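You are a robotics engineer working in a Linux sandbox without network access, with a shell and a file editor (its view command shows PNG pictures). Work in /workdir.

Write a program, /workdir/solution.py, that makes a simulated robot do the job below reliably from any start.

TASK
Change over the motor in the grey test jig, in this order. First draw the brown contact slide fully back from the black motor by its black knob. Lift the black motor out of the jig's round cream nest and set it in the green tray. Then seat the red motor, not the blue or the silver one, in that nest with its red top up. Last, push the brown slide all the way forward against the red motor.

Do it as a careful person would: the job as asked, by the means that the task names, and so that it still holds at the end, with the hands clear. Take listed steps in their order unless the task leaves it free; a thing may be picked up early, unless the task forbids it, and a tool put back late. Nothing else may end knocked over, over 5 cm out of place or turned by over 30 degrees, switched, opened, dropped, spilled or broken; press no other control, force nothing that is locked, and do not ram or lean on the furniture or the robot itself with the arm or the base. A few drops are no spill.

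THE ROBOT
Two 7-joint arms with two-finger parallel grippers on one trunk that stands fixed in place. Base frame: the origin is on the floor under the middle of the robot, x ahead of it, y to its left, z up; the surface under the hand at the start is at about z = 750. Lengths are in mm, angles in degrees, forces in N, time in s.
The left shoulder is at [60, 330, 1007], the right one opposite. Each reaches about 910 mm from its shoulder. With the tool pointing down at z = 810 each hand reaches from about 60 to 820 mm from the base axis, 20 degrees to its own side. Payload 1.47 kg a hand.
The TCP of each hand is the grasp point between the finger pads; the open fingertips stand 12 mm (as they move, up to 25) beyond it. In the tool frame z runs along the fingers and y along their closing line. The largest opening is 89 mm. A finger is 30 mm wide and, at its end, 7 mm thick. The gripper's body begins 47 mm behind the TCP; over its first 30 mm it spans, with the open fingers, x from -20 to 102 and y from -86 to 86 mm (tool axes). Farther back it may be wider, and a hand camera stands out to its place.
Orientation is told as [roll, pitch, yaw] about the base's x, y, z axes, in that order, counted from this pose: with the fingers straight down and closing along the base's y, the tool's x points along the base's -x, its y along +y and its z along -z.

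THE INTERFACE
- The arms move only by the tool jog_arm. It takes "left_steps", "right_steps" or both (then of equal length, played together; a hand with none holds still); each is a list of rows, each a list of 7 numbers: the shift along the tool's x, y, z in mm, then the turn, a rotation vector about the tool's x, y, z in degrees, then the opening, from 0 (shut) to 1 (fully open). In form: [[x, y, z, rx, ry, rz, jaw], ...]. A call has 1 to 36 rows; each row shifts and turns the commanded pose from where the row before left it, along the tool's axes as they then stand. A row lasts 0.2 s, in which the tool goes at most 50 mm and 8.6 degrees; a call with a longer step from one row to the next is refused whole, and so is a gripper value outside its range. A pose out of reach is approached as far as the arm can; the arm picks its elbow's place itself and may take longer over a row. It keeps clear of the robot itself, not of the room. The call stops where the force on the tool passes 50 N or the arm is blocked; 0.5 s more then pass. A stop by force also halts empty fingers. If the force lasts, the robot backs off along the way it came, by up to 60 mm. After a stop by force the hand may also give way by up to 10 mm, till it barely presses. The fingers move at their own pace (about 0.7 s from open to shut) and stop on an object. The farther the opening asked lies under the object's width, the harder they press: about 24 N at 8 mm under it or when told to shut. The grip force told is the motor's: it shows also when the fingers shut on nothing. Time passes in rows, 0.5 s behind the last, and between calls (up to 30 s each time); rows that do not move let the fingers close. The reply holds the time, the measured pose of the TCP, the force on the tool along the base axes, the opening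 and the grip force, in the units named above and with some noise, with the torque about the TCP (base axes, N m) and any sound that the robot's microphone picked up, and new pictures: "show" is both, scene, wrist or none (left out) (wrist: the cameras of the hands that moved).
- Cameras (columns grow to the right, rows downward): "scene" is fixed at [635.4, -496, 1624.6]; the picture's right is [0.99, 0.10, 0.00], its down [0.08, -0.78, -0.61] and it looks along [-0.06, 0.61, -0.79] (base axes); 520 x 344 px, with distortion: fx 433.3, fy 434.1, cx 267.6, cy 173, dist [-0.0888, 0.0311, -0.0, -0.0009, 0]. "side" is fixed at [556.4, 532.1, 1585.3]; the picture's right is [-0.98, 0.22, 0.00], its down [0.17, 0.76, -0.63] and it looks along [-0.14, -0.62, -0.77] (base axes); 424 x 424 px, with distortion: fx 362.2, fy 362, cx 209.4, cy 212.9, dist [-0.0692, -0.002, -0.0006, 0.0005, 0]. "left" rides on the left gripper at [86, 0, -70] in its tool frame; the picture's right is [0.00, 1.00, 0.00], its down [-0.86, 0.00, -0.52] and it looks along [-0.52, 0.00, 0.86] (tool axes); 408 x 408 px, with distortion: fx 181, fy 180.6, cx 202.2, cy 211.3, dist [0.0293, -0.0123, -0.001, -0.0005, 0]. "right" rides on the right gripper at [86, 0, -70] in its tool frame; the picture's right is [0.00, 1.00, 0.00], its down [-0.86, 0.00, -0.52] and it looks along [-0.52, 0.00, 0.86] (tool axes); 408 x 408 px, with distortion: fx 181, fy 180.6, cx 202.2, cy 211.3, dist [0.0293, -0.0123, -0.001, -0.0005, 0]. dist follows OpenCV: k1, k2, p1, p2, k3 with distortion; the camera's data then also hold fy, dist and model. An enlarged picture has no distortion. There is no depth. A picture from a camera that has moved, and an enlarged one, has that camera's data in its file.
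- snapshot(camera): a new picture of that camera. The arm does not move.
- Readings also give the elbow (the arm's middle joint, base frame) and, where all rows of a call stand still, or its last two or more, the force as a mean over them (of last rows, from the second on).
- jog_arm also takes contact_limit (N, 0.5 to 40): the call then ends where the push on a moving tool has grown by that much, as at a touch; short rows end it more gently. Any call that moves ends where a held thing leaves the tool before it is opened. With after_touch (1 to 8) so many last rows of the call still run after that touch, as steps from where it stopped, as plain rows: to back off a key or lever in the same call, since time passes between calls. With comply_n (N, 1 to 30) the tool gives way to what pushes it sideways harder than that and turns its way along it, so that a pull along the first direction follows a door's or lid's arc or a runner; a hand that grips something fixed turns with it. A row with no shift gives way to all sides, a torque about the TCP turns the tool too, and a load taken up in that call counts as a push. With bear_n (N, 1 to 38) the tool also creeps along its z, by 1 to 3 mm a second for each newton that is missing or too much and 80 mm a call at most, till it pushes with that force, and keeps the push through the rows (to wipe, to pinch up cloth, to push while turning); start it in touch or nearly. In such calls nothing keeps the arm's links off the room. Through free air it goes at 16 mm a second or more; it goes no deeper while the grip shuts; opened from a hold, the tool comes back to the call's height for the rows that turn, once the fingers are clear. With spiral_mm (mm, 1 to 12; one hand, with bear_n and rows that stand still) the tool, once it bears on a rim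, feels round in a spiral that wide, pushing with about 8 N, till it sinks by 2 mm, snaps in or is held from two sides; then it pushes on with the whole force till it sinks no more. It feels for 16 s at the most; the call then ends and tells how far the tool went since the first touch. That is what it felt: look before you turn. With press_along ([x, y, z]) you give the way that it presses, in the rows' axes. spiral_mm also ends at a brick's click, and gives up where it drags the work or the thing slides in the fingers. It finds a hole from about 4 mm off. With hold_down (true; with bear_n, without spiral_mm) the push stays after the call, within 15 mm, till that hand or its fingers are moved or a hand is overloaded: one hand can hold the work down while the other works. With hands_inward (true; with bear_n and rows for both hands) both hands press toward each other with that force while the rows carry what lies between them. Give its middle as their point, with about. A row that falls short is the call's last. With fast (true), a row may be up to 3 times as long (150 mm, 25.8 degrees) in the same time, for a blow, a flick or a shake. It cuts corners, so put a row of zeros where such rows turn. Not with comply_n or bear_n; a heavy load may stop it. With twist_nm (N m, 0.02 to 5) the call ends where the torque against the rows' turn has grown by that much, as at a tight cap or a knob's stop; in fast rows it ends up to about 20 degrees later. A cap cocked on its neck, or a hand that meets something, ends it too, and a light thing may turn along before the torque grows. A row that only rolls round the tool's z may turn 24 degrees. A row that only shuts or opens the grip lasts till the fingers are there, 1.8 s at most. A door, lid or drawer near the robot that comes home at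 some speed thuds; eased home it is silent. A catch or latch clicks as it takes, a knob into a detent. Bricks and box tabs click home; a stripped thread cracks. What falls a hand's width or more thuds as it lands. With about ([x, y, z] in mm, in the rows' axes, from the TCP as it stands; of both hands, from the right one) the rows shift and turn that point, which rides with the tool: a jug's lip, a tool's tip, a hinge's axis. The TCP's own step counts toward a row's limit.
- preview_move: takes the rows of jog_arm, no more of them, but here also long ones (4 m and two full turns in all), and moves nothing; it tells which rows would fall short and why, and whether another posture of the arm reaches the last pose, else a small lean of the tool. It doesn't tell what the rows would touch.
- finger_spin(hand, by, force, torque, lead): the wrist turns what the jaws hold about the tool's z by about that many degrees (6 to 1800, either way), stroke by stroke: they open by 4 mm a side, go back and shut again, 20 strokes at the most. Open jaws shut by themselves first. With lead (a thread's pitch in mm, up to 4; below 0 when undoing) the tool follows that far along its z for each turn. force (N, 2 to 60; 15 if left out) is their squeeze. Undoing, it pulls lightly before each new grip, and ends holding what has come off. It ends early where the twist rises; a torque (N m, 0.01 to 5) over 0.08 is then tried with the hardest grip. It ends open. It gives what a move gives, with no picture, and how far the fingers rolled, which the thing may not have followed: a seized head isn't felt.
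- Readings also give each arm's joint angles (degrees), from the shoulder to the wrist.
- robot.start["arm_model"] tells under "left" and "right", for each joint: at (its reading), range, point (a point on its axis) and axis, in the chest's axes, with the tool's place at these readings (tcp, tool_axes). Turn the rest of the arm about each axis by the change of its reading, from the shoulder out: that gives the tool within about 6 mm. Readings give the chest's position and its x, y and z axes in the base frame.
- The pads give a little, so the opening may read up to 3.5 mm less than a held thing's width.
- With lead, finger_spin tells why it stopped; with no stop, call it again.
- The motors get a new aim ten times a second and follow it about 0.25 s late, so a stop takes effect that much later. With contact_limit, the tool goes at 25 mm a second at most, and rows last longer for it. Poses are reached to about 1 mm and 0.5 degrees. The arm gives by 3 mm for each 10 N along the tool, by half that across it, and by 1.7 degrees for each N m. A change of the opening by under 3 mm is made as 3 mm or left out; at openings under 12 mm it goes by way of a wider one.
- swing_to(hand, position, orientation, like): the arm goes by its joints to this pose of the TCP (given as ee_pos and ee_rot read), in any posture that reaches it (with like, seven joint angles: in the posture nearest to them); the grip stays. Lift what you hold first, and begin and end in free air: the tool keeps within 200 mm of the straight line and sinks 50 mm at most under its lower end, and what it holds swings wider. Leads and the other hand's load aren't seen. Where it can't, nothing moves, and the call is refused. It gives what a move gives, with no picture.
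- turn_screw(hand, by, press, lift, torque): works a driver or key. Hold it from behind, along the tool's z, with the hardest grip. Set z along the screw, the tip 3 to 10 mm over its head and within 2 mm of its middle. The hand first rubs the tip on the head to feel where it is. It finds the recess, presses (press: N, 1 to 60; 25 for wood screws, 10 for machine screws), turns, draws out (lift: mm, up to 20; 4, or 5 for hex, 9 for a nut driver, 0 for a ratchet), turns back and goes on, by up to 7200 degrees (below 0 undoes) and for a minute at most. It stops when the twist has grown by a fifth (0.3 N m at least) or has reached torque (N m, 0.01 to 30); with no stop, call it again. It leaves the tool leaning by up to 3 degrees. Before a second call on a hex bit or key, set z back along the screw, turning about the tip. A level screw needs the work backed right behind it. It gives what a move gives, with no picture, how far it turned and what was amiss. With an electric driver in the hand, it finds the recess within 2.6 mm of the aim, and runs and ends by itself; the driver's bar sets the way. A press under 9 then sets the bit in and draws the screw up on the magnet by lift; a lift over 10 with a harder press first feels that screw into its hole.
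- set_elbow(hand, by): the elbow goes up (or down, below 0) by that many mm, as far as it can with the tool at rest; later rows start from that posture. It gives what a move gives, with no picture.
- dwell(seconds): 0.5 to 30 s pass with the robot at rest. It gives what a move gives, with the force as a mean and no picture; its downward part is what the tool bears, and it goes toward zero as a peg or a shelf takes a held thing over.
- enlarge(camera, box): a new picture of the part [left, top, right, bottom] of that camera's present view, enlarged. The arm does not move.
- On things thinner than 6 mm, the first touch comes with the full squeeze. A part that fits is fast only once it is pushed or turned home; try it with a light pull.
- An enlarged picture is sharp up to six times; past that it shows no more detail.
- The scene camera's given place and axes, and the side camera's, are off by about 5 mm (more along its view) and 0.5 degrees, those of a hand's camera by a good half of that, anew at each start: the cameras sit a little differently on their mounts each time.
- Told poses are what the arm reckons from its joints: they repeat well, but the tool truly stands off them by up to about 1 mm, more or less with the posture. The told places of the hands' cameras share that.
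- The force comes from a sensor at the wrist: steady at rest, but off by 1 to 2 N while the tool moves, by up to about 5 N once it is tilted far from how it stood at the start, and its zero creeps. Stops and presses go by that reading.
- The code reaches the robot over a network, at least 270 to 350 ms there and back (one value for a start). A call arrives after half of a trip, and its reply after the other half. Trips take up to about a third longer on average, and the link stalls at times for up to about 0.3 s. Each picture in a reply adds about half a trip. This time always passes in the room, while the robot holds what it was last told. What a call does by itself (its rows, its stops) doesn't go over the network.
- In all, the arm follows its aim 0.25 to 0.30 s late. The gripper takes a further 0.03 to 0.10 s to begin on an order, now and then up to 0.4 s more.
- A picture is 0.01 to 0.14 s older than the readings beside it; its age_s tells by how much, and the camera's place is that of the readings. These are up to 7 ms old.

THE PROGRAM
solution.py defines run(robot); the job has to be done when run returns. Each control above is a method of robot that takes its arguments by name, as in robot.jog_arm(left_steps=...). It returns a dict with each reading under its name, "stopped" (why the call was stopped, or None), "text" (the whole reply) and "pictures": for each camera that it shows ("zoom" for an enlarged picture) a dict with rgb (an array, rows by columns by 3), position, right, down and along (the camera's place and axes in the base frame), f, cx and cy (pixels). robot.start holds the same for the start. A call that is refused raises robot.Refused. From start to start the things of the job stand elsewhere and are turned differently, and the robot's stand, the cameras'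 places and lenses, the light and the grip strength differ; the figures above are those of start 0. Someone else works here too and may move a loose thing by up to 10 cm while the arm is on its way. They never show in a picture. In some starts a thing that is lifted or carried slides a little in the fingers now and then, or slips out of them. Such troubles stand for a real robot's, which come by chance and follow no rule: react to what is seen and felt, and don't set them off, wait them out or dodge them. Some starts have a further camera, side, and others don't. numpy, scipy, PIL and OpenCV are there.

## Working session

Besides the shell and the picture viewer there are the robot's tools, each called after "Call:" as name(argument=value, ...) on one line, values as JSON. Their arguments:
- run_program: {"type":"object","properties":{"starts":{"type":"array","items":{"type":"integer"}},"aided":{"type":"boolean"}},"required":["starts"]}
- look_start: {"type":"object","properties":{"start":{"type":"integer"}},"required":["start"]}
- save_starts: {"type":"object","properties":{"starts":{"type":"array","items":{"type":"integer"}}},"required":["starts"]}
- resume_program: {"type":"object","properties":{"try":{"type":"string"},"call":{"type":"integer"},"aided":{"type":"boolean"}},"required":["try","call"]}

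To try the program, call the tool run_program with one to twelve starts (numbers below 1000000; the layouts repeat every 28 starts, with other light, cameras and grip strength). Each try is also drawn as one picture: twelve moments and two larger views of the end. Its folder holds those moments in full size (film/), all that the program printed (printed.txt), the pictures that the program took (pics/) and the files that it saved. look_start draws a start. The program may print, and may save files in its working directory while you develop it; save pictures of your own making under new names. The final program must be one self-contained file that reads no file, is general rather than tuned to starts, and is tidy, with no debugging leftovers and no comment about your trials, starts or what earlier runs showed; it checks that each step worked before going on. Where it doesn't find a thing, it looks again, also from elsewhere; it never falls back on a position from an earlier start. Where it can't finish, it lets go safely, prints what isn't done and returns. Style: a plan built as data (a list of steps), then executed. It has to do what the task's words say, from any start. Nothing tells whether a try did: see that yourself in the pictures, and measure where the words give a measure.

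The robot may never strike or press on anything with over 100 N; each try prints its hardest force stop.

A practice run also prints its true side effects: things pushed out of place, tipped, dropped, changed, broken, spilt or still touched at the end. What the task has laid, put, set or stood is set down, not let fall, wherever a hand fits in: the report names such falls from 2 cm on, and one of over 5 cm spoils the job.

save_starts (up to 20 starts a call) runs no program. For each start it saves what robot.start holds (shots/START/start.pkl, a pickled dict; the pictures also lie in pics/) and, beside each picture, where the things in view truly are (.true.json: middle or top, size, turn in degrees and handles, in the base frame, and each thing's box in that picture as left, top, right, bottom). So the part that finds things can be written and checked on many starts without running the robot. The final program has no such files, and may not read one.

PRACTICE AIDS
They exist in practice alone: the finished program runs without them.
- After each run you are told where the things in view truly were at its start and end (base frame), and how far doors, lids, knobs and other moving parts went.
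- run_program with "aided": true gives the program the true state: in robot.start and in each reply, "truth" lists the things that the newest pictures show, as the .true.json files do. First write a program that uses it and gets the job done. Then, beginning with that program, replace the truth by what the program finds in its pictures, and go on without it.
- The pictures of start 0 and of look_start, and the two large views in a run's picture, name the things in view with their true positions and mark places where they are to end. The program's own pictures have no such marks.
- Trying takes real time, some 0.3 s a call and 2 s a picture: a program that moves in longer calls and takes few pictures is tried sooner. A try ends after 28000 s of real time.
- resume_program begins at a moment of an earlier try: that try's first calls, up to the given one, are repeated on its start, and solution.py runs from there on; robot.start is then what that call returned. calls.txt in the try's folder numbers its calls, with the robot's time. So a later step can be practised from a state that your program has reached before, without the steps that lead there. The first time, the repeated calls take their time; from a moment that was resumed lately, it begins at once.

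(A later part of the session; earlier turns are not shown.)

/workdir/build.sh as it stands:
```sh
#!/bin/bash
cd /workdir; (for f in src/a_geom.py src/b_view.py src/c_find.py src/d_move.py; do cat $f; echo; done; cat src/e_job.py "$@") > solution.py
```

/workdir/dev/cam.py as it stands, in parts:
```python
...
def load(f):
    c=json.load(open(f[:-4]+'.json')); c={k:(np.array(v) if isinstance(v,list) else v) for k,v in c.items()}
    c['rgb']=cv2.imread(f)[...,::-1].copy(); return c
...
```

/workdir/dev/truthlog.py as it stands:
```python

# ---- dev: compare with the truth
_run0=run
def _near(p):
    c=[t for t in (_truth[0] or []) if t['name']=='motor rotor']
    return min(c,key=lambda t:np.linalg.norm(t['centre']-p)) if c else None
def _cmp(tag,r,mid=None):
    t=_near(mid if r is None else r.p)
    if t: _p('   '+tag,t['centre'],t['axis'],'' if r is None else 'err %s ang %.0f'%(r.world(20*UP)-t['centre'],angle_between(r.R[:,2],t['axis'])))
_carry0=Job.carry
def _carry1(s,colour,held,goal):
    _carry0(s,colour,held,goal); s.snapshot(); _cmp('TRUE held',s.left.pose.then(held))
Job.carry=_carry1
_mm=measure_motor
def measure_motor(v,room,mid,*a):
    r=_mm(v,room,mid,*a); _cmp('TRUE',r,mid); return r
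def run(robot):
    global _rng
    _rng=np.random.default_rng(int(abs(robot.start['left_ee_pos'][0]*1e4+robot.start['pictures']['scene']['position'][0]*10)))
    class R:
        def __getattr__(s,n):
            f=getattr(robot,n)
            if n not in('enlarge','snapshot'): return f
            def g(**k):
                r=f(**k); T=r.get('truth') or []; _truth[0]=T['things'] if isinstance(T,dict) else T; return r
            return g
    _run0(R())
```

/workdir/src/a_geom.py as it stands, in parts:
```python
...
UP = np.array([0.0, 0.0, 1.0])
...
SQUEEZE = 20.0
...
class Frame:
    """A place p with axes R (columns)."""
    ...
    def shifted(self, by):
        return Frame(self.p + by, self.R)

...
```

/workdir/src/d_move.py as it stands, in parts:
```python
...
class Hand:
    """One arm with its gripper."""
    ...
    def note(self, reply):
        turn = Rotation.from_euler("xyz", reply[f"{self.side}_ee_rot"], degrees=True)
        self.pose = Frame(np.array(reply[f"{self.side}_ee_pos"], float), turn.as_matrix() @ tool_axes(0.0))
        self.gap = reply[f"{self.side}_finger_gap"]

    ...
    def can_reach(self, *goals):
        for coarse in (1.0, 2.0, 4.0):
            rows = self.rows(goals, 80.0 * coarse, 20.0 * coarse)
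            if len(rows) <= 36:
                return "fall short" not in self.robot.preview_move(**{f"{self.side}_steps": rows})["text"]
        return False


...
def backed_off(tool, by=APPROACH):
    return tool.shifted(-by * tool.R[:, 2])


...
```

Call:
run_program(starts=[336,340,342,350,353], aided=true)

```text
start 336: the program ran to its end; ended at 297 s after 123 calls; force stops 0; side effects: none; picture: runs/016_start336/film.png
truly, at the start (base frame, mm): run test jig contact slide middle [515.0, -80.0, 815.0], slid to 36.0 (shut 0.0, open 36.0); nutless brushless motor middle [496.0, -30.0, 802.0], turned -90.0 degrees; tested motor tray top [755.0, -6.0, 754.0], turned -79.0 degrees; nutless brushless motor middle [366.0, 135.0, 758.0], turned -96.0 degrees; run test jig nest top [515.0, -30.0, 797.0], turned -90.0 degrees; run test jig throttle dial middle [410.0, -190.0, 798.0], turned to 0.0 degrees (shut 0.0, open 150.0); motor rotor middle [472.0, 192.0, 774.0], turned to 0.0 degrees (shut 0.0, open 360.0); motor rotor middle [385.0, 133.0, 774.0], turned to 0.0 degrees (shut 0.0, open 360.0); motor rotor middle [474.0, 129.0, 774.0], turned to 0.0 degrees (shut 0.0, open 360.0); nutless brushless motor middle [453.0, 192.0, 758.0], turned -91.0 degrees; untested motor tray middle [410.0, 162.0, 757.0], turned -90.0 degrees; nutless brushless motor middle [455.0, 127.0, 758.0], turned -85.0 degrees; motor rotor middle [515.0, -30.0, 817.0], turned to 0.0 degrees (shut 0.0, open 360.0); spare test lead middle [717.0, -260.0, 1117.0], turned -90.0 degrees; spare test lead middle [717.0, -290.0, 1107.0], turned -90.0 degrees; spare test lead middle [717.0, -320.0, 1097.0], turned -90.0 degrees
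truly, at the end (base frame, mm): run test jig contact slide middle [515.0, -80.0, 815.0], slid to 36.0 (shut 0.0, open 36.0); nutless brushless motor middle [706.0, 35.0, 759.0], turned -37.0 degrees; tested motor tray top [755.0, -6.0, 754.0], turned -79.0 degrees; nutless brushless motor middle [497.0, -29.0, 802.0], turned -92.0 degrees; run test jig nest top [515.0, -30.0, 797.0], turned -90.0 degrees; motor rotor middle [472.0, 192.0, 774.0], turned to -0.0 degrees (shut 0.0, open 360.0); nutless brushless motor middle [453.0, 192.0, 758.0], turned -91.0 degrees; untested motor tray middle [410.0, 162.0, 757.0], turned -90.0 degrees; motor rotor middle [474.0, 129.0, 774.0], turned to -0.0 degrees (shut 0.0, open 360.0); nutless brushless motor middle [455.0, 127.0, 758.0], turned -85.0 degrees; motor tray pack middle [458.0, 400.0, 715.0], turned -90.0 degrees; clip lead middle [332.0, -397.0, 729.0]; clip lead middle [321.0, -382.0, 726.0]; run test jig throttle dial middle [410.0, -190.0, 798.0], turned to 0.0 degrees (shut 0.0, open 150.0); clip lead middle [312.0, -370.0, 725.0]; motor rotor middle [516.0, -30.0, 817.0], turned to 2.1 degrees (shut 0.0, open 360.0)
truly, parts that move: run test jig contact slide slides from 0 (shut) to 36 (open) mm: 36 at the start, -0 to 36 on the way, 36 at the end; run test jig throttle dial turns from 0 (shut) to 150 (open) degrees: 0 at the start, 0 to 0 on the way, 0 at the end; motor rotor turns from 0 (shut) to 360 (open) degrees: 0 at the start, 0 to 0 on the way, -0 at the end; motor rotor turns from 0 (shut) to 360 (open) degrees: 0 at the start, 0 to 0.1 on the way, 0.1 at the end; motor rotor turns from 0 (shut) to 360 (open) degrees: 0 at the start, 0 to 0 on the way, -0 at the end; motor rotor turns from 0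 (shut) to 360 (open) degrees: 0 at the start, -0.1 to 0 on the way, -0.1 at the end; motor rotor turns from 0 (shut) to 360 (open) degrees: -0 at the start, -0 to -0 on the way, -0 at the end; motor rotor turns from 0 (shut) to 360 (open) degrees: -0 at the start, -0 to -0 on the way, -0 at the end
Done: find the jig
Done: draw the slide back
Done: set the black motor in the green tray
  the red motor is no longer where it was
Done: seat the red motor in the nest
Done: push the slide forward
Done: take the hands clear

start 340: the program ran to its end; ended at 292 s after 129 calls; force stops 0; side effects: none; picture: runs/016_start340/film.png
truly, at the start (base frame, mm): run test jig contact slide middle [615.0, -80.0, 815.0], slid to 36.0 (shut 0.0, open 36.0); nutless brushless motor middle [596.0, -30.0, 802.0], turned -90.0 degrees; tested motor tray top [885.0, 92.0, 754.0], turned -39.0 degrees; nutless brushless motor middle [466.0, 135.0, 758.0], turned -96.0 degrees; run test jig nest top [615.0, -30.0, 797.0], turned -90.0 degrees; run test jig throttle dial middle [510.0, -190.0, 798.0], turned to 0.0 degrees (shut 0.0, open 150.0); motor rotor middle [485.0, 133.0, 774.0], turned to 0.0 degrees (shut 0.0, open 360.0); untested motor tray middle [510.0, 162.0, 757.0], turned -90.0 degrees; motor rotor middle [572.0, 192.0, 774.0], turned to 0.0 degrees (shut 0.0, open 360.0); motor rotor middle [574.0, 129.0, 774.0], turned to 0.0 degrees (shut 0.0, open 360.0); nutless brushless motor middle [553.0, 192.0, 758.0], turned -91.0 degrees; nutless brushless motor middle [555.0, 127.0, 758.0], turned -85.0 degrees; motor rotor middle [615.0, -30.0, 817.0], turned to 0.0 degrees (shut 0.0, open 360.0); clip lead middle [412.0, -370.0, 725.0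]; clip lead middle [421.0, -382.0, 726.0]; clip lead middle [432.0, -397.0, 729.0]
truly, at the end (base frame, mm): run test jig contact slide middle [615.0, -80.0, 815.0], slid to 36.0 (shut 0.0, open 36.0); nutless brushless motor middle [873.0, 80.0, 759.0], turned -29.0 degrees; tested motor tray top [885.0, 92.0, 754.0], turned -39.0 degrees; nutless brushless motor middle [598.0, -30.0, 802.0], turned -91.0 degrees; run test jig nest top [615.0, -30.0, 797.0], turned -90.0 degrees; untested motor tray middle [510.0, 162.0, 757.0], turned -90.0 degrees; motor rotor middle [572.0, 192.0, 774.0], turned to -0.0 degrees (shut 0.0, open 360.0); nutless brushless motor middle [553.0, 192.0, 758.0], turned -91.0 degrees; motor rotor middle [574.0, 129.0, 774.0], turned to -0.0 degrees (shut 0.0, open 360.0); nutless brushless motor middle [555.0, 127.0, 758.0], turned -85.0 degrees; motor tray pack middle [558.0, 400.0, 715.0], turned -90.0 degrees; clip lead middle [412.0, -370.0, 725.0]; clip lead middle [421.0, -382.0, 726.0]; clip lead middle [432.0, -397.0, 729.0]; run test jig throttle dial middle [510.0, -190.0, 798.0], turned to 0.0 degrees (shut 0.0, open 150.0); motor rotor middle [617.0, -30.0, 817.0], turned to 0.3 degrees (shut 0.0, open 360.0)
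truly, parts that move: run test jig contact slide slides from 0 (shut) to 36 (open) mm: 36 at the start, -0 to 36 on the way, 36 at the end; run test jig throttle dial turns from 0 (shut) to 150 (open) degrees: 0 at the start, 0 to 0 on the way, 0 at the end; motor rotor turns from 0 (shut) to 360 (open) degrees: 0 at the start, 0 to 0 on the way, 0 at the end; motor rotor turns from 0 (shut) to 360 (open) degrees: 0 at the start, 0 to 0 on the way, -0 at the end; motor rotor turns from 0 (shut) to 360 (open) degrees: 0 at the start, 0 to 0 on the way, -0 at the end; motor rotor turns from 0 (shut) to 360 (open) degrees: 0 at the start, 0 to 0 on the way, 0 at the end; motor rotor turns from 0 (shut) to 360 (open) degrees: 0.3 at the start, 0.3 to 0.3 on the way, 0.3 at the end; motor rotor turns from 0 (shut) to 360 (open) degrees: -0.6 at the start, -0.6 to -0.6 on the way, -0.6 at the end
Done: find the jig
Done: draw the slide back
Done: set the black motor in the green tray
  the red motor is no longer where it was
Done: seat the red motor in the nest
Done: push the slide forward
Done: take the hands clear

start 342: the program ran to its end; ended at 282 s after 125 calls; force stops 0; side effects: none; picture: runs/016_start342/film.png
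truly, at the start (base frame, mm): run test jig contact slide middle [565.0, -30.0, 815.0], slid to 36.0 (shut 0.0, open 36.0); nutless brushless motor middle [546.0, 20.0, 802.0], turned -90.0 degrees; tested motor tray top [846.0, -9.0, 754.0], turned -26.0 degrees; nutless brushless motor middle [416.0, 185.0, 758.0], turned -96.0 degrees; run test jig nest top [565.0, 20.0, 797.0], turned -90.0 degrees; run test jig throttle dial middle [460.0, -140.0, 798.0], turned to 0.0 degrees (shut 0.0, open 150.0); motor rotor middle [435.0, 183.0, 774.0], turned to 0.0 degrees (shut 0.0, open 360.0); motor rotor middle [524.0, 179.0, 774.0], turned to 0.0 degrees (shut 0.0, open 360.0); motor rotor middle [522.0, 242.0, 774.0], turned to 0.0 degrees (shut 0.0, open 360.0); untested motor tray middle [460.0, 212.0, 757.0], turned -90.0 degrees; nutless brushless motor middle [505.0, 177.0, 758.0], turned -85.0 degrees; motor rotor middle [565.0, 20.0, 817.0], turned to 0.0 degrees (shut 0.0, open 360.0); nutless brushless motor middle [503.0, 242.0, 758.0], turned -91.0 degrees; clip lead middle [362.0, -320.0, 725.0]; clip lead middle [371.0, -332.0, 726.0]; spare test lead middle [767.0, -210.0, 1117.0], turned -90.0 degrees
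truly, at the end (base frame, mm): run test jig contact slide middle [565.0, -30.0, 815.0], slid to 36.0 (shut 0.0, open 36.0); nutless brushless motor middle [827.0, -7.0, 759.0], turned -87.0 degrees; tested motor tray top [846.0, -9.0, 754.0], turned -26.0 degrees; nutless brushless motor middle [547.0, 19.0, 802.0], turned -90.0 degrees; run test jig nest top [565.0, 20.0, 797.0], turned -90.0 degrees; untested motor tray middle [460.0, 212.0, 757.0], turned -90.0 degrees; motor rotor middle [522.0, 242.0, 774.0], turned to -0.0 degrees (shut 0.0, open 360.0); motor rotor middle [524.0, 179.0, 774.0], turned to -0.0 degrees (shut 0.0, open 360.0); nutless brushless motor middle [503.0, 242.0, 758.0], turned -91.0 degrees; nutless brushless motor middle [505.0, 177.0, 758.0], turned -85.0 degrees; clip lead middle [382.0, -347.0, 729.0]; clip lead middle [371.0, -332.0, 726.0]; motor tray pack middle [508.0, 450.0, 715.0], turned -90.0 degrees; motor rotor middle [566.0, 19.0, 817.0], turned to -1.6 degrees (shut 0.0, open 360.0); clip lead middle [362.0, -320.0, 725.0]; run test jig throttle dial middle [460.0, -140.0, 798.0], turned to 0.0 degrees (shut 0.0, open 150.0)
truly, parts that move: run test jig contact slide slides from 0 (shut) to 36 (open) mm: 36 at the start, -0 to 36 on the way, 36 at the end; run test jig throttle dial turns from 0 (shut) to 150 (open) degrees: 0 at the start, 0 to 0 on the way, 0 at the end; motor rotor turns from 0 (shut) to 360 (open) degrees: 0 at the start, 0 to 0 on the way, 0 at the end; motor rotor turns from 0 (shut) to 360 (open) degrees: 0 at the start, 0 to 0 on the way, -0 at the end; motor rotor turns from 0 (shut) to 360 (open) degrees: 0 at the start, 0 to 0 on the way, -0 at the end; motor rotor turns from 0 (shut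) to 360 (open) degrees: 0 at the start, 0 to 0 on the way, 0 at the end; motor rotor turns from 0 (shut) to 360 (open) degrees: 0.3 at the start, 0.3 to 0.3 on the way, 0.3 at the end; motor rotor turns from 0 (shut) to 360 (open) degrees: 0.3 at the start, 0.3 to 0.3 on the way, 0.3 at the end
Done: find the jig
Done: draw the slide back
Done: set the black motor in the green tray
  the red motor is no longer where it was
Done: seat the red motor in the nest
Done: push the slide forward
Done: take the hands clear

start 350: the program ran to its end; ended at 351 s after 151 calls; force stops 0; side effects: none; picture: runs/016_start350/film.png
truly, at the start (base frame, mm): run test jig contact slide middle [515.0, -80.0, 815.0], slid to 36.0 (shut 0.0, open 36.0); nutless brushless motor middle [496.0, -30.0, 802.0], turned -90.0 degrees; tested motor tray top [807.0, 90.0, 754.0], turned 106.0 degrees; nutless brushless motor middle [366.0, 135.0, 758.0], turned -96.0 degrees; run test jig nest top [515.0, -30.0, 797.0], turned -90.0 degrees; motor rotor middle [472.0, 192.0, 774.0], turned to 0.0 degrees (shut 0.0, open 360.0); motor rotor middle [385.0, 133.0, 774.0], turned to 0.0 degrees (shut 0.0, open 360.0); motor rotor middle [474.0, 129.0, 774.0], turned to 0.0 degrees (shut 0.0, open 360.0); nutless brushless motor middle [453.0, 192.0, 758.0], turned -91.0 degrees; untested motor tray middle [410.0, 162.0, 757.0], turned -90.0 degrees; nutless brushless motor middle [455.0, 127.0, 758.0], turned -84.0 degrees; run test jig throttle dial middle [410.0, -190.0, 798.0], turned to 0.0 degrees (shut 0.0, open 150.0); motor rotor middle [515.0, -30.0, 817.0], turned to 0.0 degrees (shut 0.0, open 360.0); motor tray pack middle [458.0, 400.0, 715.0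], turned -90.0 degrees; spare test lead middle [717.0, -260.0, 1117.0], turned -90.0 degrees; spare test lead middle [717.0, -290.0, 1107.0], turned -90.0 degrees
truly, at the end (base frame, mm): run test jig contact slide middle [515.0, -80.0, 815.0], slid to 36.0 (shut 0.0, open 36.0); nutless brushless motor middle [785.0, 88.0, 759.0], turned -74.0 degrees; tested motor tray top [807.0, 90.0, 754.0], turned 106.0 degrees; nutless brushless motor middle [496.0, -30.0, 802.0], turned -89.0 degrees; run test jig nest top [515.0, -30.0, 797.0], turned -90.0 degrees; motor rotor middle [472.0, 192.0, 774.0], turned to 0.0 degrees (shut 0.0, open 360.0); nutless brushless motor middle [453.0, 192.0, 758.0], turned -91.0 degrees; untested motor tray middle [410.0, 162.0, 757.0], turned -90.0 degrees; motor rotor middle [474.0, 129.0, 774.0], turned to 0.0 degrees (shut 0.0, open 360.0); nutless brushless motor middle [455.0, 127.0, 758.0], turned -84.0 degrees; motor tray pack middle [458.0, 400.0, 715.0], turned -90.0 degrees; clip lead middle [332.0, -396.0, 729.0]; clip lead middle [321.0, -382.0, 726.0]; run test jig throttle dial middle [410.0, -190.0, 798.0], turned to 0.0 degrees (shut 0.0, open 150.0); clip lead middle [312.0, -369.0, 725.0]; motor rotor middle [515.0, -30.0, 817.0], turned to -1.1 degrees (shut 0.0, open 360.0)
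truly, parts that move: run test jig contact slide slides from 0 (shut) to 36 (open) mm: 36 at the start, -0 to 36 on the way, 36 at the end; motor rotor turns from 0 (shut) to 360 (open) degrees: 0 at the start, 0 to 0 on the way, 0 at the end; motor rotor turns from 0 (shut) to 360 (open) degrees: 0 at the start, 0 to 0 on the way, -0 at the end; motor rotor turns from 0 (shut) to 360 (open) degrees: 0 at the start, 0 to 0 on the way, 0 at the end; run test jig throttle dial turns from 0 (shut) to 150 (open) degrees: 0 at the start, 0 to 0 on the way, 0 at the end; motor rotor turns from 0 (shut) to 360 (open) degrees: 0 at the start, -1.1 to 0.1 on the way, -1.1 at the end; motor rotor turns from 0 (shut) to 360 (open) degrees: 0.3 at the start, 0.3 to 0.3 on the way, 0.3 at the end; motor rotor turns from 0 (shut) to 360 (open) degrees: 0.3 at the start, 0.3 to 0.3 on the way, 0.3 at the end
Done: find the jig
Done: draw the slide back
  the black motor is not inside the green tray
Done: set the black motor in the green tray
  the red motor is no longer where it was
Done: seat the red motor in the nest
Done: push the slide forward
Done: take the hands clear

start 353: the program ran to its end; ended at 247 s after 130 calls; force stops 0; side effects: none; picture: runs/016_start353/film.png
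truly, at the start (base frame, mm): run test jig contact slide middle [515.0, -30.0, 815.0], slid to 36.0 (shut 0.0, open 36.0); nutless brushless motor middle [496.0, 20.0, 802.0], turned -90.0 degrees; tested motor tray top [857.0, 44.0, 754.0], turned 73.0 degrees; nutless brushless motor middle [366.0, 185.0, 758.0], turned -96.0 degrees; run test jig nest top [515.0, 20.0, 797.0], turned -90.0 degrees; run test jig throttle dial middle [410.0, -140.0, 798.0], turned to 0.0 degrees (shut 0.0, open 150.0); motor rotor middle [515.0, 20.0, 817.0], turned to 0.0 degrees (shut 0.0, open 360.0); spare test lead middle [717.0, -210.0, 1117.0], turned -90.0 degrees; spare test lead middle [717.0, -240.0, 1107.0], turned -90.0 degrees; spare test lead middle [717.0, -270.0, 1097.0], turned -90.0 degrees; motor rotor middle [385.0, 183.0, 774.0], turned to 0.0 degrees (shut 0.0, open 360.0); spare test lead middle [717.0, -300.0, 1087.0], turned -90.0 degrees; motor rotor middle [474.0, 179.0, 774.0], turned to 0.0 degrees (shut 0.0, open 360.0); untested motor tray middle [410.0, 212.0, 757.0], turned -90.0 degrees; spare test lead middle [717.0, -330.0, 1117.0], turned -90.0 degrees; motor rotor middle [472.0, 242.0, 774.0], turned to 0.0 degrees (shut 0.0, open 360.0)
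truly, at the end (base frame, mm): run test jig contact slide middle [515.0, -66.0, 815.0], slid to -0.0 (shut 0.0, open 36.0); nutless brushless motor middle [769.0, 77.0, 770.0], turned -88.0 degrees; tested motor tray top [857.0, 44.0, 754.0], turned 73.0 degrees; nutless brushless motor middle [366.0, 185.0, 758.0], turned -96.0 degrees; run test jig nest top [515.0, 20.0, 797.0], turned -90.0 degrees; motor rotor middle [385.0, 183.0, 774.0], turned to 0.0 degrees (shut 0.0, open 360.0); motor rotor middle [472.0, 242.0, 774.0], turned to 0.0 degrees (shut 0.0, open 360.0); motor rotor middle [474.0, 179.0, 774.0], turned to 0.0 degrees (shut 0.0, open 360.0); untested motor tray middle [410.0, 212.0, 757.0], turned -90.0 degrees; nutless brushless motor middle [453.0, 242.0, 758.0], turned -91.0 degrees; nutless brushless motor middle [455.0, 177.0, 758.0], turned -85.0 degrees; motor tray pack middle [458.0, 450.0, 715.0], turned -90.0 degrees; clip lead middle [332.0, -347.0, 729.0]; clip lead middle [321.0, -332.0, 726.0]; clip lead middle [312.0, -320.0, 725.0]; run test jig throttle dial middle [410.0, -140.0, 798.0], turned to 0.0 degrees (shut 0.0, open 150.0)
truly, parts that move: run test jig contact slide slides from 0 (shut) to 36 (open) mm: 36 at the start, -0 to 36 on the way, -0 at the end; run test jig throttle dial turns from 0 (shut) to 150 (open) degrees: 0 at the start, 0 to 0 on the way, 0 at the end; motor rotor turns from 0 (shut) to 360 (open) degrees: 0 at the start, 0 to 0.1 on the way, 0.1 at the end; motor rotor turns from 0 (shut) to 360 (open) degrees: 0 at the start, 0 to 0 on the way, 0 at the end; motor rotor turns from 0 (shut) to 360 (open) degrees: 0 at the start, 0 to 0 on the way, 0 at the end; motor rotor turns from 0 (shut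) to 360 (open) degrees: 0 at the start, 0 to 0 on the way, 0 at the end; motor rotor turns from 0 (shut) to 360 (open) degrees: 0.1 at the start, 0.1 to 0.1 on the way, 0.1 at the end; motor rotor turns from 0 (shut) to 360 (open) degrees: 2 at the start, 2 to 2 on the way, 2 at the end
Done: find the jig
Done: draw the slide back
  the hand cannot get at the black motor and its place
  the left hand did not get where it was sent
  the left hand did not get where it was sent
  the left hand did not get where it was sent
  the left hand did not get where it was sent
  the left hand did not get where it was sent
  the left hand did not get where it was sent
  the left hand did not get where it was sent
  the left hand did not get where it was sent
Not done: set the black motor in the green tray; seat the red motor in the nest; push the slide forward; take the hands clear
```

```bash
cd /workdir && sed -n '15,200p' runs/016_start353/trace.txt | grep -v "^can_reach.*False" | cut -c1-200 | uniq | head -50; grep -c "^can_reach.*False" runs/016_start353/trace.txt; grep "^can_reach.*False" runs/016_start353/trace.txt | head -1 | cut -c1-400; sed -n '36,46p;66,76p' runs/016_start353/calls.txt | tr '\n' ';'; echo; grep -A3 "^carry" runs/016_start350/trace.txt | head -5 | cut -c1-200; grep "stale tray" runs/016*/trace.txt
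```

```text
grip (.. 88.90) -> None at <[492.8 -29.  902.3] z>-40/161.6 x>-71> gap 88.9 F [-0.1, 0.4, -0.1] t 50.0
grip (.. 88.90) -> None at <[657.7 117.5 876. ] z>-20/138.0 x>-20> gap 88.9 F [0.5, -0.2, 0.0] t 54.0
k03 measure_tray
measure_tray (..) -> <[857.2  47.1 750. ] z>0/0.0 x>73> 
PRACTICE stale tray [773.9  80.8 750. ]
grip (.. 88.90) -> None at <[657.7 117.5 876. ] z>-20/138.0 x>-20> gap 88.9 F [0.5, -0.2, 0.0] t 54.0
grip (.. 88.90) -> None at <[504.9  27.3 884.1] z>-33/169.4 x>56> gap 88.9 F [0.1, 0.2, 0.3] t 59.0
grip (.. 88.90) -> None at <[504.5  27.5 884.4] z>-35/170.1 x>-34> gap 88.9 F [-0.1, -0.1, 0.0] t 64.0
grip (.. 88.90) -> None at <[505.1  26.9 884.3] z>-33/169.9 x>-124> gap 88.9 F [0.0, 0.2, -0.4] t 69.0
k04 measure_motor
measure_motor (.. .. [515.3  19.8 810.9] black) -> <[513.7  20.3 796.5] z>-20/3.4 x>-178> 
   TRUE [515.0, 20.0, 817.0] [0.0, 0.0, 1.0] err [-0.2 -0.1 -0.5] ang 3
can_reach (.. <[482.9  43.  871.8] z>-36/140.0 x>-36> <[508.9  24.1 833.5] z>-36/140.0 x>-36> <[767.6  83.7 821. ] z>-25/140.0 x>-25> <[767.6  83.7 786. ] z>-25/140.0 x>-25> <[738.3  97.1 829.3] z>-25
choose_way (.. black <[514.5  20.  796.5] z>-20/0.0 x>-179> .. ..) -> (<[ 5.6 -4.3 37. ] z>142/140.0 x>142> 49.60 <[773.9  80.8 754. ] z>0/0.0 x>-167>) 
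> pick_up (.. black <[514.5  20.  796.5] z>-20/0.0 x>-179> <[ 5.6 -4.3 37. ] z>142/140.0 x>142> 49.60)
grip (.. 49.60) -> None at <[505.1  26.9 884.3] z>-33/169.9 x>-124> gap 49.9 F [-0.1, 0.2, -0.5] t 74.7
grip (.. 49.60) -> None at <[482.6  43.4 871.7] z>-36/139.9 x>-36> gap 49.9 F [0.5, 0.3, 0.3] t 79.3
feel (.. <[508.9  24.1 833.5] z>-36/140.0 x>-36> 6.00) -> 0.73 at <[509.1  24.2 832.8] z>-36/140.2 x>-36> gap 49.9 F [0.5, 0.1, 0.2] t 83.6
grip (.. 20.00) -> None at <[508.9  24.2 832.8] z>-36/140.2 x>-36> gap 34.3 F [0.2, 0.4, 0.2] t 85.1
pick_up  -> <[-17.8  -0.   32.4] z>0/140.0 x>135> 
> carry (.. black <[-17.8  -0.   32.4] z>0/140.0 x>135> <[773.9  80.8 754. ] z>0/0.0 x>-167>)
carry  -> None 
   TRUE held [775.0, 81.0, 795.0] [-0.01, 0.0, 1.0] err [-1.2 -0.  -1.2] ang 0
k05 measure_tray
measure_tray (..) -> <[857.3  46.1 750. ] z>0/0.0 x>72> 
choose_way raised Failed('the hand cannot get at the black motor and its place')
feel (.. <[767.2  84.  690. ] z>-25/139.7 x>-25> 4.00) -> 109.70 at <[767.3  84.3 799.7] z>-24/139.7 x>-25> gap 34.3 F [0.4, 0.5, 0.1] t 104.8
grip (.. 55.00) -> None at <[767.2  84.2 799.7] z>-25/139.7 x>-25> gap 55.4 F [0.1, 0.2, 0.1] t 106.2
grip (.. 55.00) -> None at <[738.3  97.7 837.4] z>-24/139.7 x>-25> gap 55.4 F [0.1, 0.7, 0.2] t 108.4
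grip (.. 88.90) -> None at <[750.   83.7 877. ] z>-20/138.1 x>18> gap 88.9 F [0.2, 0.1, -0.3] t 112.7
k06 measure_tray
measure_tray (..) -> <[855.3  48.8 750. ] z>0/0.0 x>73> 
grip (.. 88.90) -> None at <[750.   83.7 877. ] z>-20/138.1 x>18> gap 88.9 F [0.2, 0.1, -0.3] t 112.7
grip (.. 88.90) -> None at <[725.8  97.5 823. ] z>-20/138.0 x>70> gap 88.9 F [-0.3, 0.3, 0.1] t 117.0
grip (.. 88.90) -> None at <[726.5  97.7 822.7] z>-19/138.2 x>-19> gap 88.9 F [0.1, 0.4, 0.0] t 122.1
grip (.. 88.90) -> None at <[726.3  98.1 832.9] z>-19/137.5 x>-84> gap 88.9 F [-0.4, 0.4, 0.0] t 126.9
grip (.. 88.90) -> None at <[748.4  86.4 875.7] z>-20/138.2 x>18> gap 88.9 F [-0.5, 0.6, 0.0] t 131.2
k07 measure_tray
measure_tray (..) -> <[855.2  48.5 750. ] z>0/0.0 x>73> 
grip (.. 88.90) -> None at <[748.4  86.4 875.7] z>-20/138.2 x>18> gap 88.9 F [-0.5, 0.6, 0.0] t 131.2
grip (.. 88.90) -> None at <[726.2  96.9 823.6] z>-19/137.9 x>71> gap 88.9 F [0.0, -0.2, 0.1] t 135.5
grip (.. 88.90) -> None at <[727.3  97.9 823.7] z>-19/138.3 x>-19> gap 88.9 F [0.1, 0.2, 0.0] t 140.6
grip (.. 88.90) -> None at <[725.5  98.4 832.3] z>-19/137.3 x>-85> gap 88.9 F [-0.1, 0.0, 0.0] t 145.5
grip (.. 88.90) -> None at <[748.4  85.7 875.7] z>-19/138.0 x>18> gap 88.9 F [-0.5, 0.1, -0.1] t 149.9
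k08 measure_tray
measure_tray (..) -> <[855.   48.6 750. ] z>0/0.0 x>73> 
grip (.. 88.90) -> None at <[748.4  85.7 875.7] z>-19/138.0 x>18> gap 88.9 F [-0.5, 0.1, -0.1] t 149.9
grip (.. 88.90) -> None at <[726.5  98.  823.2] z>-19/138.5 x>71> gap 88.9 F [0.0, 0.2, 0.3] t 154.2
grip (.. 88.90) -> None at <[726.1  97.5 823.3] z>-19/137.6 x>-19> gap 88.9 F [-0.1, 0.3, 0.1] t 159.3
grip (.. 88.90) -> None at <[725.7  97.9 833. ] z>-19/137.7 x>-84> gap 88.9 F [-0.3, 0.0, 0.2] t 164.0
25
can_reach (.. <[737.9  97.4 848.9] z>-25/139.7 x>-25> <[767.3  83.9 810.7] z>-25/139.7 x>-25> <[851.   49.1 821. ] z>-25/140.0 x>-25> <[851.   49.1 786. ] z>-25/140.0 x>-25> <[822.   63.  829.3] z>-25/140.0 x>-25>) -> False at <[767.2  84.  810. ] z>-25/139.7 x>-25> gap 34.3 F [-0.2, 0.3, -0.9] t 92.7
36 85.1 s jog_arm;37 86.9 s jog_arm;38 92.7 s jog_arm;39 93.0 s snapshot;40 93.7 s snapshot;41 94.5 s preview_move;42 94.9 s preview_move;43 95.2 s preview_move;44 95.6 s preview_move;45 96.0 s preview_move;46 96.3 s preview_move;66 104.8 s jog_arm;67 106.2 s jog_arm;68 108.4 s jog_arm;69 111.2 s jog_arm;70 112.7 s jog_arm;71 113.0 s snapshot;72 117.0 s jog_arm;73 117.4 s enlarge;74 122.1 s jog_arm;75 122.4 s enlarge;76 125.8 s jog_arm;
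carry  -> None 
   TRUE held [731.0, 129.0, 794.0] [0.0, -0.01, 1.0] err [ 0.   0.5 -0.2] ang 0
k05 measure_tray
measure_tray (..) -> None 
--
runs/016_start336/trace.txt:PRACTICE stale tray [730.9  81.  750. ]
runs/016_start340/trace.txt:PRACTICE stale tray [862.8   4.7 750. ]
runs/016_start342/trace.txt:PRACTICE stale tray [823.   78.7 750. ]
runs/016_start350/trace.txt:PRACTICE stale tray [731.2 128.4 750. ]
runs/016_start353/trace.txt:PRACTICE stale tray [773.9  80.8 750. ]
```

```bash
cd /workdir && cat > dev/t3.py <<'EOF'

def run(robot):
    h=Hand(robot,'left'); h.opening=SQUEEZE
    print(robot.start['left_joint angles'],robot.start['left_elbow'],[j['range'] for j in robot.start['arm_model']['left']['joints']] if 'arm_model' in robot.start else '')
    pick=h.pose; place=Frame(np.array([851.,49.1,791.]),pick.R)
    for goals in ([backed_off(pick),pick,place.shifted(30*UP),place.shifted(-5*UP),backed_off(place)],[place.shifted(30*UP),place.shifted(-5*UP),backed_off(place)]):
        rows=h.rows(goals,80.,20.); print(len(rows),robot.preview_move(left_steps=rows)['text'][:900])
EOF
./build.sh dev/t3.py; python - <<'EOF'
import pickle
s=pickle.load(open('/workdir/shots/0/start.pkl','rb'))
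m=s['arm_model']['left']; print(type(m), m.keys() if isinstance(m,dict) else ''); print(str(m)[:1200])
EOF
```

```text
<class 'dict'> dict_keys(['at', 'range', 'point', 'axis', 'slides', 'tcp', 'tool_axes'])
{'at': [43.67, -10.62, -15.56, 115.28, -2.93, 74.84, -150.9], 'range': [[-175.0, 175.0], [-116.0, 118.0], [-175.0, 175.0], [-3.0, 181.0], [-175.0, 175.0], [-95.0, 178.0], [-175.0, 175.0]], 'point': [[60.0, 330.0, 0.0], [60.0, 330.0, 0.0], [21.0, 367.3, 288.0], [66.6, 343.1, 297.3], [375.0, 175.8, 283.3], [375.0, 175.8, 283.3], [441.6, 138.7, 186.4]], 'axis': [[0.0, 0.0, -1.0], [0.6906, 0.7233, 0.0], [0.1333, -0.1272, -0.9829], [0.4746, 0.8788, -0.0494], [-0.8436, 0.4702, 0.2593], [0.4868, 0.8735, -0.0001], [-0.002, 0.0012, 1.0]], 'slides': [False, False, False, False, False, False, False], 'tcp': [441.9, 138.5, 36.6], 'tool_axes': [[-1.0, 0.0006, -0.002], [0.0006, 1.0, -0.0012], [0.002, -0.0012, -1.0]]}
```

Call:
resume_program(try="016_start353", call=40)

```text
start 353: the program crashed; ended at 94 s after 0 calls; force stops 0; side effects: test motor is still touched; test motor rotor is still touched; picture: runs/017_start353/film.png
truly, at the start (base frame, mm): run test jig contact slide middle [515.0, -30.0, 815.0], slid to 36.0 (shut 0.0, open 36.0); nutless brushless motor middle [496.0, 20.0, 802.0], turned -90.0 degrees; tested motor tray top [857.0, 44.0, 754.0], turned 73.0 degrees; nutless brushless motor middle [366.0, 185.0, 758.0], turned -96.0 degrees; run test jig nest top [515.0, 20.0, 797.0], turned -90.0 degrees; run test jig throttle dial middle [410.0, -140.0, 798.0], turned to 0.0 degrees (shut 0.0, open 150.0); motor rotor middle [515.0, 20.0, 817.0], turned to 0.0 degrees (shut 0.0, open 360.0); spare test lead middle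 [717.0, -210.0, 1117.0], turned -90.0 degrees; spare test lead middle [717.0, -240.0, 1107.0], turned -90.0 degrees; spare test lead middle [717.0, -270.0, 1097.0], turned -90.0 degrees; motor rotor middle [385.0, 183.0, 774.0], turned to 0.0 degrees (shut 0.0, open 360.0); spare test lead middle [717.0, -300.0, 1087.0], turned -90.0 degrees; motor rotor middle [474.0, 179.0, 774.0], turned to 0.0 degrees (shut 0.0, open 360.0); untested motor tray middle [410.0, 212.0, 757.0], turned -90.0 degrees; spare test lead middle [717.0, -330.0, 1117.0], turned -90.0 degrees; motor rotor middle [472.0, 242.0, 774.0], turned to 0.0 degrees (shut 0.0, open 360.0)
truly, at the end (base frame, mm): run test jig contact slide middle [515.0, -66.0, 815.0], slid to -0.0 (shut 0.0, open 36.0); nutless brushless motor middle [756.0, 78.0, 778.0], turned -80.0 degrees; tested motor tray top [857.0, 44.0, 754.0], turned 73.0 degrees; nutless brushless motor middle [366.0, 185.0, 758.0], turned -96.0 degrees; run test jig nest top [515.0, 20.0, 797.0], turned -90.0 degrees; motor rotor middle [775.0, 81.0, 794.0], turned to 2.0 degrees (shut 0.0, open 360.0); tested motor tray middle [857.0, 44.0, 757.0], turned 73.0 degrees; motor rotor middle [474.0, 179.0, 774.0], turned to 0.0 degrees (shut 0.0, open 360.0); nutless brushless motor middle [455.0, 177.0, 758.0], turned -85.0 degrees; clip lead middle [332.0, -347.0, 729.0]; clip lead middle [321.0, -332.0, 726.0]; clip lead middle [312.0, -320.0, 725.0]; motor rotor middle [472.0, 242.0, 774.0], turned to 0.0 degrees (shut 0.0, open 360.0); nutless brushless motor middle [453.0, 242.0, 758.0], turned -91.0 degrees; run test jig throttle dial middle [410.0, -140.0, 798.0], turned to 0.0 degrees (shut 0.0, open 150.0); untested motor tray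 middle [410.0, 212.0, 757.0], turned -90.0 degrees
truly, parts that move: run test jig contact slide slides from 0 (shut) to 36 (open) mm: 36 at the start, -0 to 36 on the way, -0 at the end; run test jig throttle dial turns from 0 (shut) to 150 (open) degrees: 0 at the start, 0 to 0 on the way, 0 at the end; motor rotor turns from 0 (shut) to 360 (open) degrees: 0 at the start, 0 to 0.1 on the way, 0.1 at the end; motor rotor turns from 0 (shut) to 360 (open) degrees: 0 at the start, 0 to 0 on the way, 0 at the end; motor rotor turns from 0 (shut) to 360 (open) degrees: 0 at the start, 0 to 0 on the way, 0 at the end; motor rotor turns from 0 (shut) to 360 (open) degrees: 0 at the start, 0 to 0 on the way, 0 at the end; motor rotor turns from 0 (shut) to 360 (open) degrees: 0.1 at the start, 0.1 to 0.1 on the way, 0.1 at the end; motor rotor turns from 0 (shut) to 360 (open) degrees: 2 at the start, 2 to 2 on the way, 2 at the end
Traceback (most recent call last):
  File "solution.py", line 1297, in run
    print(robot.start['left_joint angles'],robot.start['left_elbow'],[j['range'] for j in robot.start['arm_model']['left']['joints']] if 'arm_model' in robot.start else '')
                                                                                          ~~~~~~~~~~~~~~~~~~~~~~~~~~~~~~~~^^^^^^^^^^
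KeyError: 'joints'
```

```bash
cd /workdir && sed -i "s/,\[j\['range'\].*/)/" dev/t3.py && cat >> dev/t3.py <<'EOF'
    goals=[place.shifted(30*UP),place.shifted(-5*UP),backed_off(place)]
    rows=h.rows(goals,20.,20.); print(len(rows),robot.preview_move(left_steps=rows)['text'][:500])
    r=robot.jog_arm(left_steps=h.rows([place.shifted(30*UP)],15.,6.)); print(r['text'][:900])
EOF
./build.sh dev/t3.py
```

```text
(no output)
```

Call:
resume_program(try="016_start353", call=40)

```text
start 353: the program ran to its end; ended at 96 s after 4 calls; force stops 0; side effects: test motor is still touched; test motor rotor is still touched; picture: runs/018_start353/film.png
truly, at the start (base frame, mm): run test jig contact slide middle [515.0, -30.0, 815.0], slid to 36.0 (shut 0.0, open 36.0); nutless brushless motor middle [496.0, 20.0, 802.0], turned -90.0 degrees; tested motor tray top [857.0, 44.0, 754.0], turned 73.0 degrees; nutless brushless motor middle [366.0, 185.0, 758.0], turned -96.0 degrees; run test jig nest top [515.0, 20.0, 797.0], turned -90.0 degrees; run test jig throttle dial middle [410.0, -140.0, 798.0], turned to 0.0 degrees (shut 0.0, open 150.0); motor rotor middle [515.0, 20.0, 817.0], turned to 0.0 degrees (shut 0.0, open 360.0); spare test lead middle [717.0, -210.0, 1117.0], turned -90.0 degrees; spare test lead middle [717.0, -240.0, 1107.0], turned -90.0 degrees; spare test lead middle [717.0, -270.0, 1097.0], turned -90.0 degrees; motor rotor middle [385.0, 183.0, 774.0], turned to 0.0 degrees (shut 0.0, open 360.0); spare test lead middle [717.0, -300.0, 1087.0], turned -90.0 degrees; motor rotor middle [474.0, 179.0, 774.0], turned to 0.0 degrees (shut 0.0, open 360.0); untested motor tray middle [410.0, 212.0, 757.0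], turned -90.0 degrees; spare test lead middle [717.0, -330.0, 1117.0], turned -90.0 degrees; motor rotor middle [472.0, 242.0, 774.0], turned to 0.0 degrees (shut 0.0, open 360.0)
truly, at the end (base frame, mm): run test jig contact slide middle [515.0, -66.0, 815.0], slid to -0.0 (shut 0.0, open 36.0); nutless brushless motor middle [757.0, 77.0, 779.0], turned -81.0 degrees; tested motor tray top [857.0, 44.0, 754.0], turned 73.0 degrees; nutless brushless motor middle [366.0, 185.0, 758.0], turned -96.0 degrees; run test jig nest top [515.0, 20.0, 797.0], turned -90.0 degrees; motor rotor middle [776.0, 80.0, 795.0], turned to 2.2 degrees (shut 0.0, open 360.0); tested motor tray middle [857.0, 44.0, 757.0], turned 73.0 degrees; motor rotor middle [474.0, 179.0, 774.0], turned to 0.0 degrees (shut 0.0, open 360.0); nutless brushless motor middle [455.0, 177.0, 758.0], turned -85.0 degrees; clip lead middle [332.0, -347.0, 729.0]; clip lead middle [321.0, -332.0, 726.0]; clip lead middle [312.0, -320.0, 725.0]; motor rotor middle [472.0, 242.0, 774.0], turned to 0.0 degrees (shut 0.0, open 360.0); nutless brushless motor middle [453.0, 242.0, 758.0], turned -91.0 degrees; run test jig throttle dial middle [410.0, -140.0, 798.0], turned to 0.0 degrees (shut 0.0, open 150.0); untested motor tray middle [410.0, 212.0, 757.0], turned -90.0 degrees
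truly, parts that move: run test jig contact slide slides from 0 (shut) to 36 (open) mm: 36 at the start, -0 to 36 on the way, -0 at the end; run test jig throttle dial turns from 0 (shut) to 150 (open) degrees: 0 at the start, 0 to 0 on the way, 0 at the end; motor rotor turns from 0 (shut) to 360 (open) degrees: 0 at the start, 0 to 0 on the way, 0 at the end; motor rotor turns from 0 (shut) to 360 (open) degrees: 0 at the start, 0 to 0 on the way, 0 at the end; motor rotor turns from 0 (shut) to 360 (open) degrees: 0 at the start, 0 to 0 on the way, 0 at the end; motor rotor turns from 0 (shut) to 360 (open) degrees: 0 at the start, 0 to 0 on the way, 0 at the end; motor rotor turns from 0 (shut) to 360 (open) degrees: 2 at the start, 2 to 2 on the way, 2 at the end; motor rotor turns from 0 (shut) to 360 (open) degrees: 2.2 at the start, 2.2 to 2.2 on the way, 2.2 at the end
[4.7, 77.5, 60.9, 37.4, 109.2, -44.3, -162.1] [347.1, 261.0, 1044.9]
6 left hand would fall short: row 3, 4, 5, 6 (row 3: the arm is stretched; short by 45.0 mm and 0.0 degrees; another posture of the arm reaches the last pose)
4 left hand would fall short: row 1, 2, 3, 4 (row 1: the arm is stretched; short by 44.0 mm and 0.0 degrees; another posture of the arm reaches the last pose)
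10 left hand would fall short: row 1, 2, 3, 4, 5 (row 1: the arm is stretched; short by 17.0 mm and 0.0 degrees; another posture of the arm reaches the last pose)
clock: 96.0
left_ee_pos: [768.4, 83.6, 810.1]
left_ee_rot: [0.1, 40.1, 155.6]
left_force: [-0.2, 0.3, -1.0]
left_moment: [-0.03, -0.01, -0.02]
left_finger_gap: 34.3
left_finger_force: 28.0
left_joint angles: [8.3, 80.7, 63.6, 27.6, 110.4, -47.0, -168.5]
left_elbow: [342.8, 241.0, 1031.0]
left hand out of reach, approached as far as the arm can: row 1 (row 1: the arm is stretched; short by 12.0 mm and 0.0 degrees)
right_ee_pos: [329.6, -380.0, 1049.6]
right_ee_rot: [0.1, -0.2, -0.2]
right_force: [-0.1, 0.1, 0.0]
right_moment: [-0.01, -0.01, 0.01]
right_finger_gap: 37.8
right_finger_force: 0.0
right_joint angles: [35.7, -50.0, -30.0, 136.9, -22.5, 88.9, -164.1]
right_elbow: [-83.1, -465.0, 1230.1]
left joints allow a turn about the tool's z of: [10.0, -350.0]
chest position: [0.1, -0.0, 1007.0]
chest axes: [[1.0, 0.0, 0.0], [0.0, 1.0, 0.0], [0.0, 0.0, 1.0]]
```

```bash
cd /workdir && cat > dev/t3.py <<'EOF'

def run(robot):
    h=Hand(robot,'left'); h.opening=SQUEEZE
    def show(t,r): h.note(r); print(t,r['clock'],r['left_ee_pos'],r['left_joint angles'],r['left_elbow'],[l for l in r['text'].split('\n') if not l.startswith(('left_','right_','chest','clock'))])
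    pick=h.pose; place=Frame(np.array([851.,49.1,791.]),pick.R)
    show('elbow',robot.set_elbow(hand='left',by=300.))
    show('elbow',robot.set_elbow(hand='left',by=300.))
    show('go',robot.jog_arm(left_steps=h.rows([place.shifted(30*UP)],15.,6.)))
    for x,y in [(770,84),(690,60),(600,40),(510,24),(510,24),(600,40),(690,60),(770,84)]:
        show('go',robot.jog_arm(left_steps=h.rows([Frame(np.array([x,y,880.]),pick.R)],15.,6.)))
    show('elbow',robot.set_elbow(hand='left',by=300.))
EOF
./build.sh dev/t3.py
```

```text
(no output)
```

Call:
resume_program(try="016_start353", call=40)

```text
start 353: the program ran to its end; ended at 115 s after 12 calls; force stops 0; side effects: test motor rotor is still touched; picture: runs/019_start353/film.png
truly, at the start (base frame, mm): run test jig contact slide middle [515.0, -30.0, 815.0], slid to 36.0 (shut 0.0, open 36.0); nutless brushless motor middle [496.0, 20.0, 802.0], turned -90.0 degrees; tested motor tray top [857.0, 44.0, 754.0], turned 73.0 degrees; nutless brushless motor middle [366.0, 185.0, 758.0], turned -96.0 degrees; run test jig nest top [515.0, 20.0, 797.0], turned -90.0 degrees; run test jig throttle dial middle [410.0, -140.0, 798.0], turned to 0.0 degrees (shut 0.0, open 150.0); motor rotor middle [515.0, 20.0, 817.0], turned to 0.0 degrees (shut 0.0, open 360.0); spare test lead middle [717.0, -210.0, 1117.0], turned -90.0 degrees; spare test lead middle [717.0, -240.0, 1107.0], turned -90.0 degrees; spare test lead middle [717.0, -270.0, 1097.0], turned -90.0 degrees; motor rotor middle [385.0, 183.0, 774.0], turned to 0.0 degrees (shut 0.0, open 360.0); spare test lead middle [717.0, -300.0, 1087.0], turned -90.0 degrees; motor rotor middle [474.0, 179.0, 774.0], turned to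 0.0 degrees (shut 0.0, open 360.0); untested motor tray middle [410.0, 212.0, 757.0], turned -90.0 degrees; spare test lead middle [717.0, -330.0, 1117.0], turned -90.0 degrees; motor rotor middle [472.0, 242.0, 774.0], turned to 0.0 degrees (shut 0.0, open 360.0)
truly, at the end (base frame, mm): run test jig contact slide middle [515.0, -66.0, 815.0], slid to -0.0 (shut 0.0, open 36.0); nutless brushless motor middle [750.0, 75.0, 849.0], turned -81.0 degrees; tested motor tray top [857.0, 44.0, 754.0], turned 73.0 degrees; nutless brushless motor middle [366.0, 185.0, 758.0], turned -96.0 degrees; run test jig nest top [515.0, 20.0, 797.0], turned -90.0 degrees; motor rotor middle [768.0, 78.0, 865.0], turned to 2.2 degrees (shut 0.0, open 360.0); tested motor tray middle [857.0, 44.0, 757.0], turned 73.0 degrees; motor rotor middle [474.0, 179.0, 774.0], turned to 0.0 degrees (shut 0.0, open 360.0); clip lead middle [332.0, -347.0, 729.0]; clip lead middle [321.0, -332.0, 726.0]; nutless brushless motor middle [455.0, 177.0, 758.0], turned -85.0 degrees; clip lead middle [312.0, -320.0, 725.0]; motor rotor middle [472.0, 242.0, 774.0], turned to 0.0 degrees (shut 0.0, open 360.0); nutless brushless motor middle [453.0, 242.0, 758.0], turned -91.0 degrees; run test jig throttle dial middle [410.0, -140.0, 798.0], turned to 0.0 degrees (shut 0.0, open 150.0); spare test lead middle [717.0, -210.0, 1117.0], turned -90.0 degrees
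truly, parts that move: run test jig contact slide slides from 0 (shut) to 36 (open) mm: 36 at the start, -0 to 36 on the way, -0 at the end; run test jig throttle dial turns from 0 (shut) to 150 (open) degrees: 0 at the start, 0 to 0 on the way, 0 at the end; motor rotor turns from 0 (shut) to 360 (open) degrees: 0 at the start, 0 to 0 on the way, 0 at the end; motor rotor turns from 0 (shut) to 360 (open) degrees: 0 at the start, 0 to 0 on the way, 0 at the end; motor rotor turns from 0 (shut) to 360 (open) degrees: 0 at the start, 0 to 0 on the way, 0 at the end; motor rotor turns from 0 (shut) to 360 (open) degrees: 0 at the start, 0 to 0 on the way, 0 at the end; motor rotor turns from 0 (shut) to 360 (open) degrees: 2 at the start, 2 to 2 on the way, 2 at the end; motor rotor turns from 0 (shut) to 360 (open) degrees: 2.2 at the start, 2.2 to 2.2 on the way, 2.2 at the end
elbow 95.1 [767.2, 84.0, 809.8] [4.7, 77.5, 60.9, 37.4, 109.2, -44.3, -162.1] [347.1, 261.0, 1044.9] ['left hand out of reach, approached as far as the arm can: row 1']
elbow 96.3 [767.2, 84.0, 809.8] [4.7, 77.5, 60.9, 37.4, 109.2, -44.3, -162.1] [347.1, 261.0, 1044.9] ['left hand out of reach, approached as far as the arm can: row 1']
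go 97.3 [768.4, 83.5, 810.2] [8.4, 80.7, 63.2, 27.3, 111.0, -47.0, -168.8] [343.2, 241.0, 1031.2] ['left hand out of reach, approached as far as the arm can: row 1 (row 1: the arm is stretched; short by 12.0 mm and 0.0 degrees)', "left joints allow a turn about the tool's z of: [10.0, -350.0]"]
go 98.9 [767.5, 84.2, 845.3] [6.6, 80.8, 79.5, 28.8, 95.2, -53.3, -167.0] [342.9, 245.1, 1043.9] ['left hand out of reach, approached as far as the arm can: row 3 (row 3: the arm is stretched; short by 7.0 mm and 0.0 degrees)', "left joints allow a turn about the tool's z of: [10.0, -340.0]"]
go 101.0 [690.8, 59.9, 879.7] [-12.4, 71.0, 82.2, 79.8, 79.7, -57.2, -129.0] [344.0, 338.9, 1095.9] ["left joints allow a turn about the tool's z of: [40.0, -350.0]"]
go 103.5 [599.4, 39.5, 879.1] [-18.4, 67.2, 85.1, 106.0, 71.7, -62.9, -106.5] [333.8, 365.9, 1117.2] ["left joints allow a turn about the tool's z of: [70.0, -300.0]"]
go 105.7 [509.7, 23.3, 880.0] [-18.6, 65.5, 88.5, 122.8, 68.8, -71.0, -90.9] [330.0, 365.2, 1127.1] ["left joints allow a turn about the tool's z of: [90.0, -280.0]"]
go 106.8 [509.7, 24.2, 880.4] [-19.1, 65.5, 88.6, 123.6, 68.0, -70.8, -90.1] [329.9, 367.9, 1127.0] ["left joints allow a turn about the tool's z of: [100.0, -280.0]"]
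go 109.1 [601.1, 40.7, 880.1] [-18.5, 67.2, 85.3, 105.2, 72.7, -62.6, -107.6] [334.2, 366.8, 1116.1] ["left joints allow a turn about the tool's z of: [70.0, -300.0]"]
go 111.4 [689.2, 60.3, 879.6] [-12.5, 70.3, 81.5, 80.3, 80.3, -56.7, -128.6] [343.0, 339.9, 1098.0] ["left joints allow a turn about the tool's z of: [40.0, -350.0]"]
go 113.4 [759.9, 81.9, 879.7] [9.0, 79.0, 84.1, 24.2, 93.3, -57.9, -169.7] [337.1, 233.0, 1058.1] ['left hand out of reach, approached as far as the arm can: row 6 (row 6: the arm is stretched; short by 11.0 mm and 0.0 degrees)', "left joints allow a turn about the tool's z of: [10.0, -340.0]"]
elbow 114.6 [760.2, 82.2, 879.8] [9.2, 79.0, 84.1, 23.7, 93.3, -57.8, -169.9] [337.3, 232.1, 1057.1] ['left hand out of reach, approached as far as the arm can: row 1']
```

```bash
cd /workdir && cat >> dev/trace.py <<'EOF'
_play=Hand.play; _J=[]
def _pl(s,rows,**k):
    a=(s.pose.p,s.pose.R,s._j); r=_play(s,rows,**k)
    _J.append((s.side,*a,rows,s.pose.p,s.pose.R,s._j,r)); _pk.dump((s.robot.start.get('arm_model'),_J),open('jogs.pkl','wb')); return r
Hand.play=_pl
EOF
./build.sh dev/trace.py dev/truthlog.py
```

```text
(no output)
```

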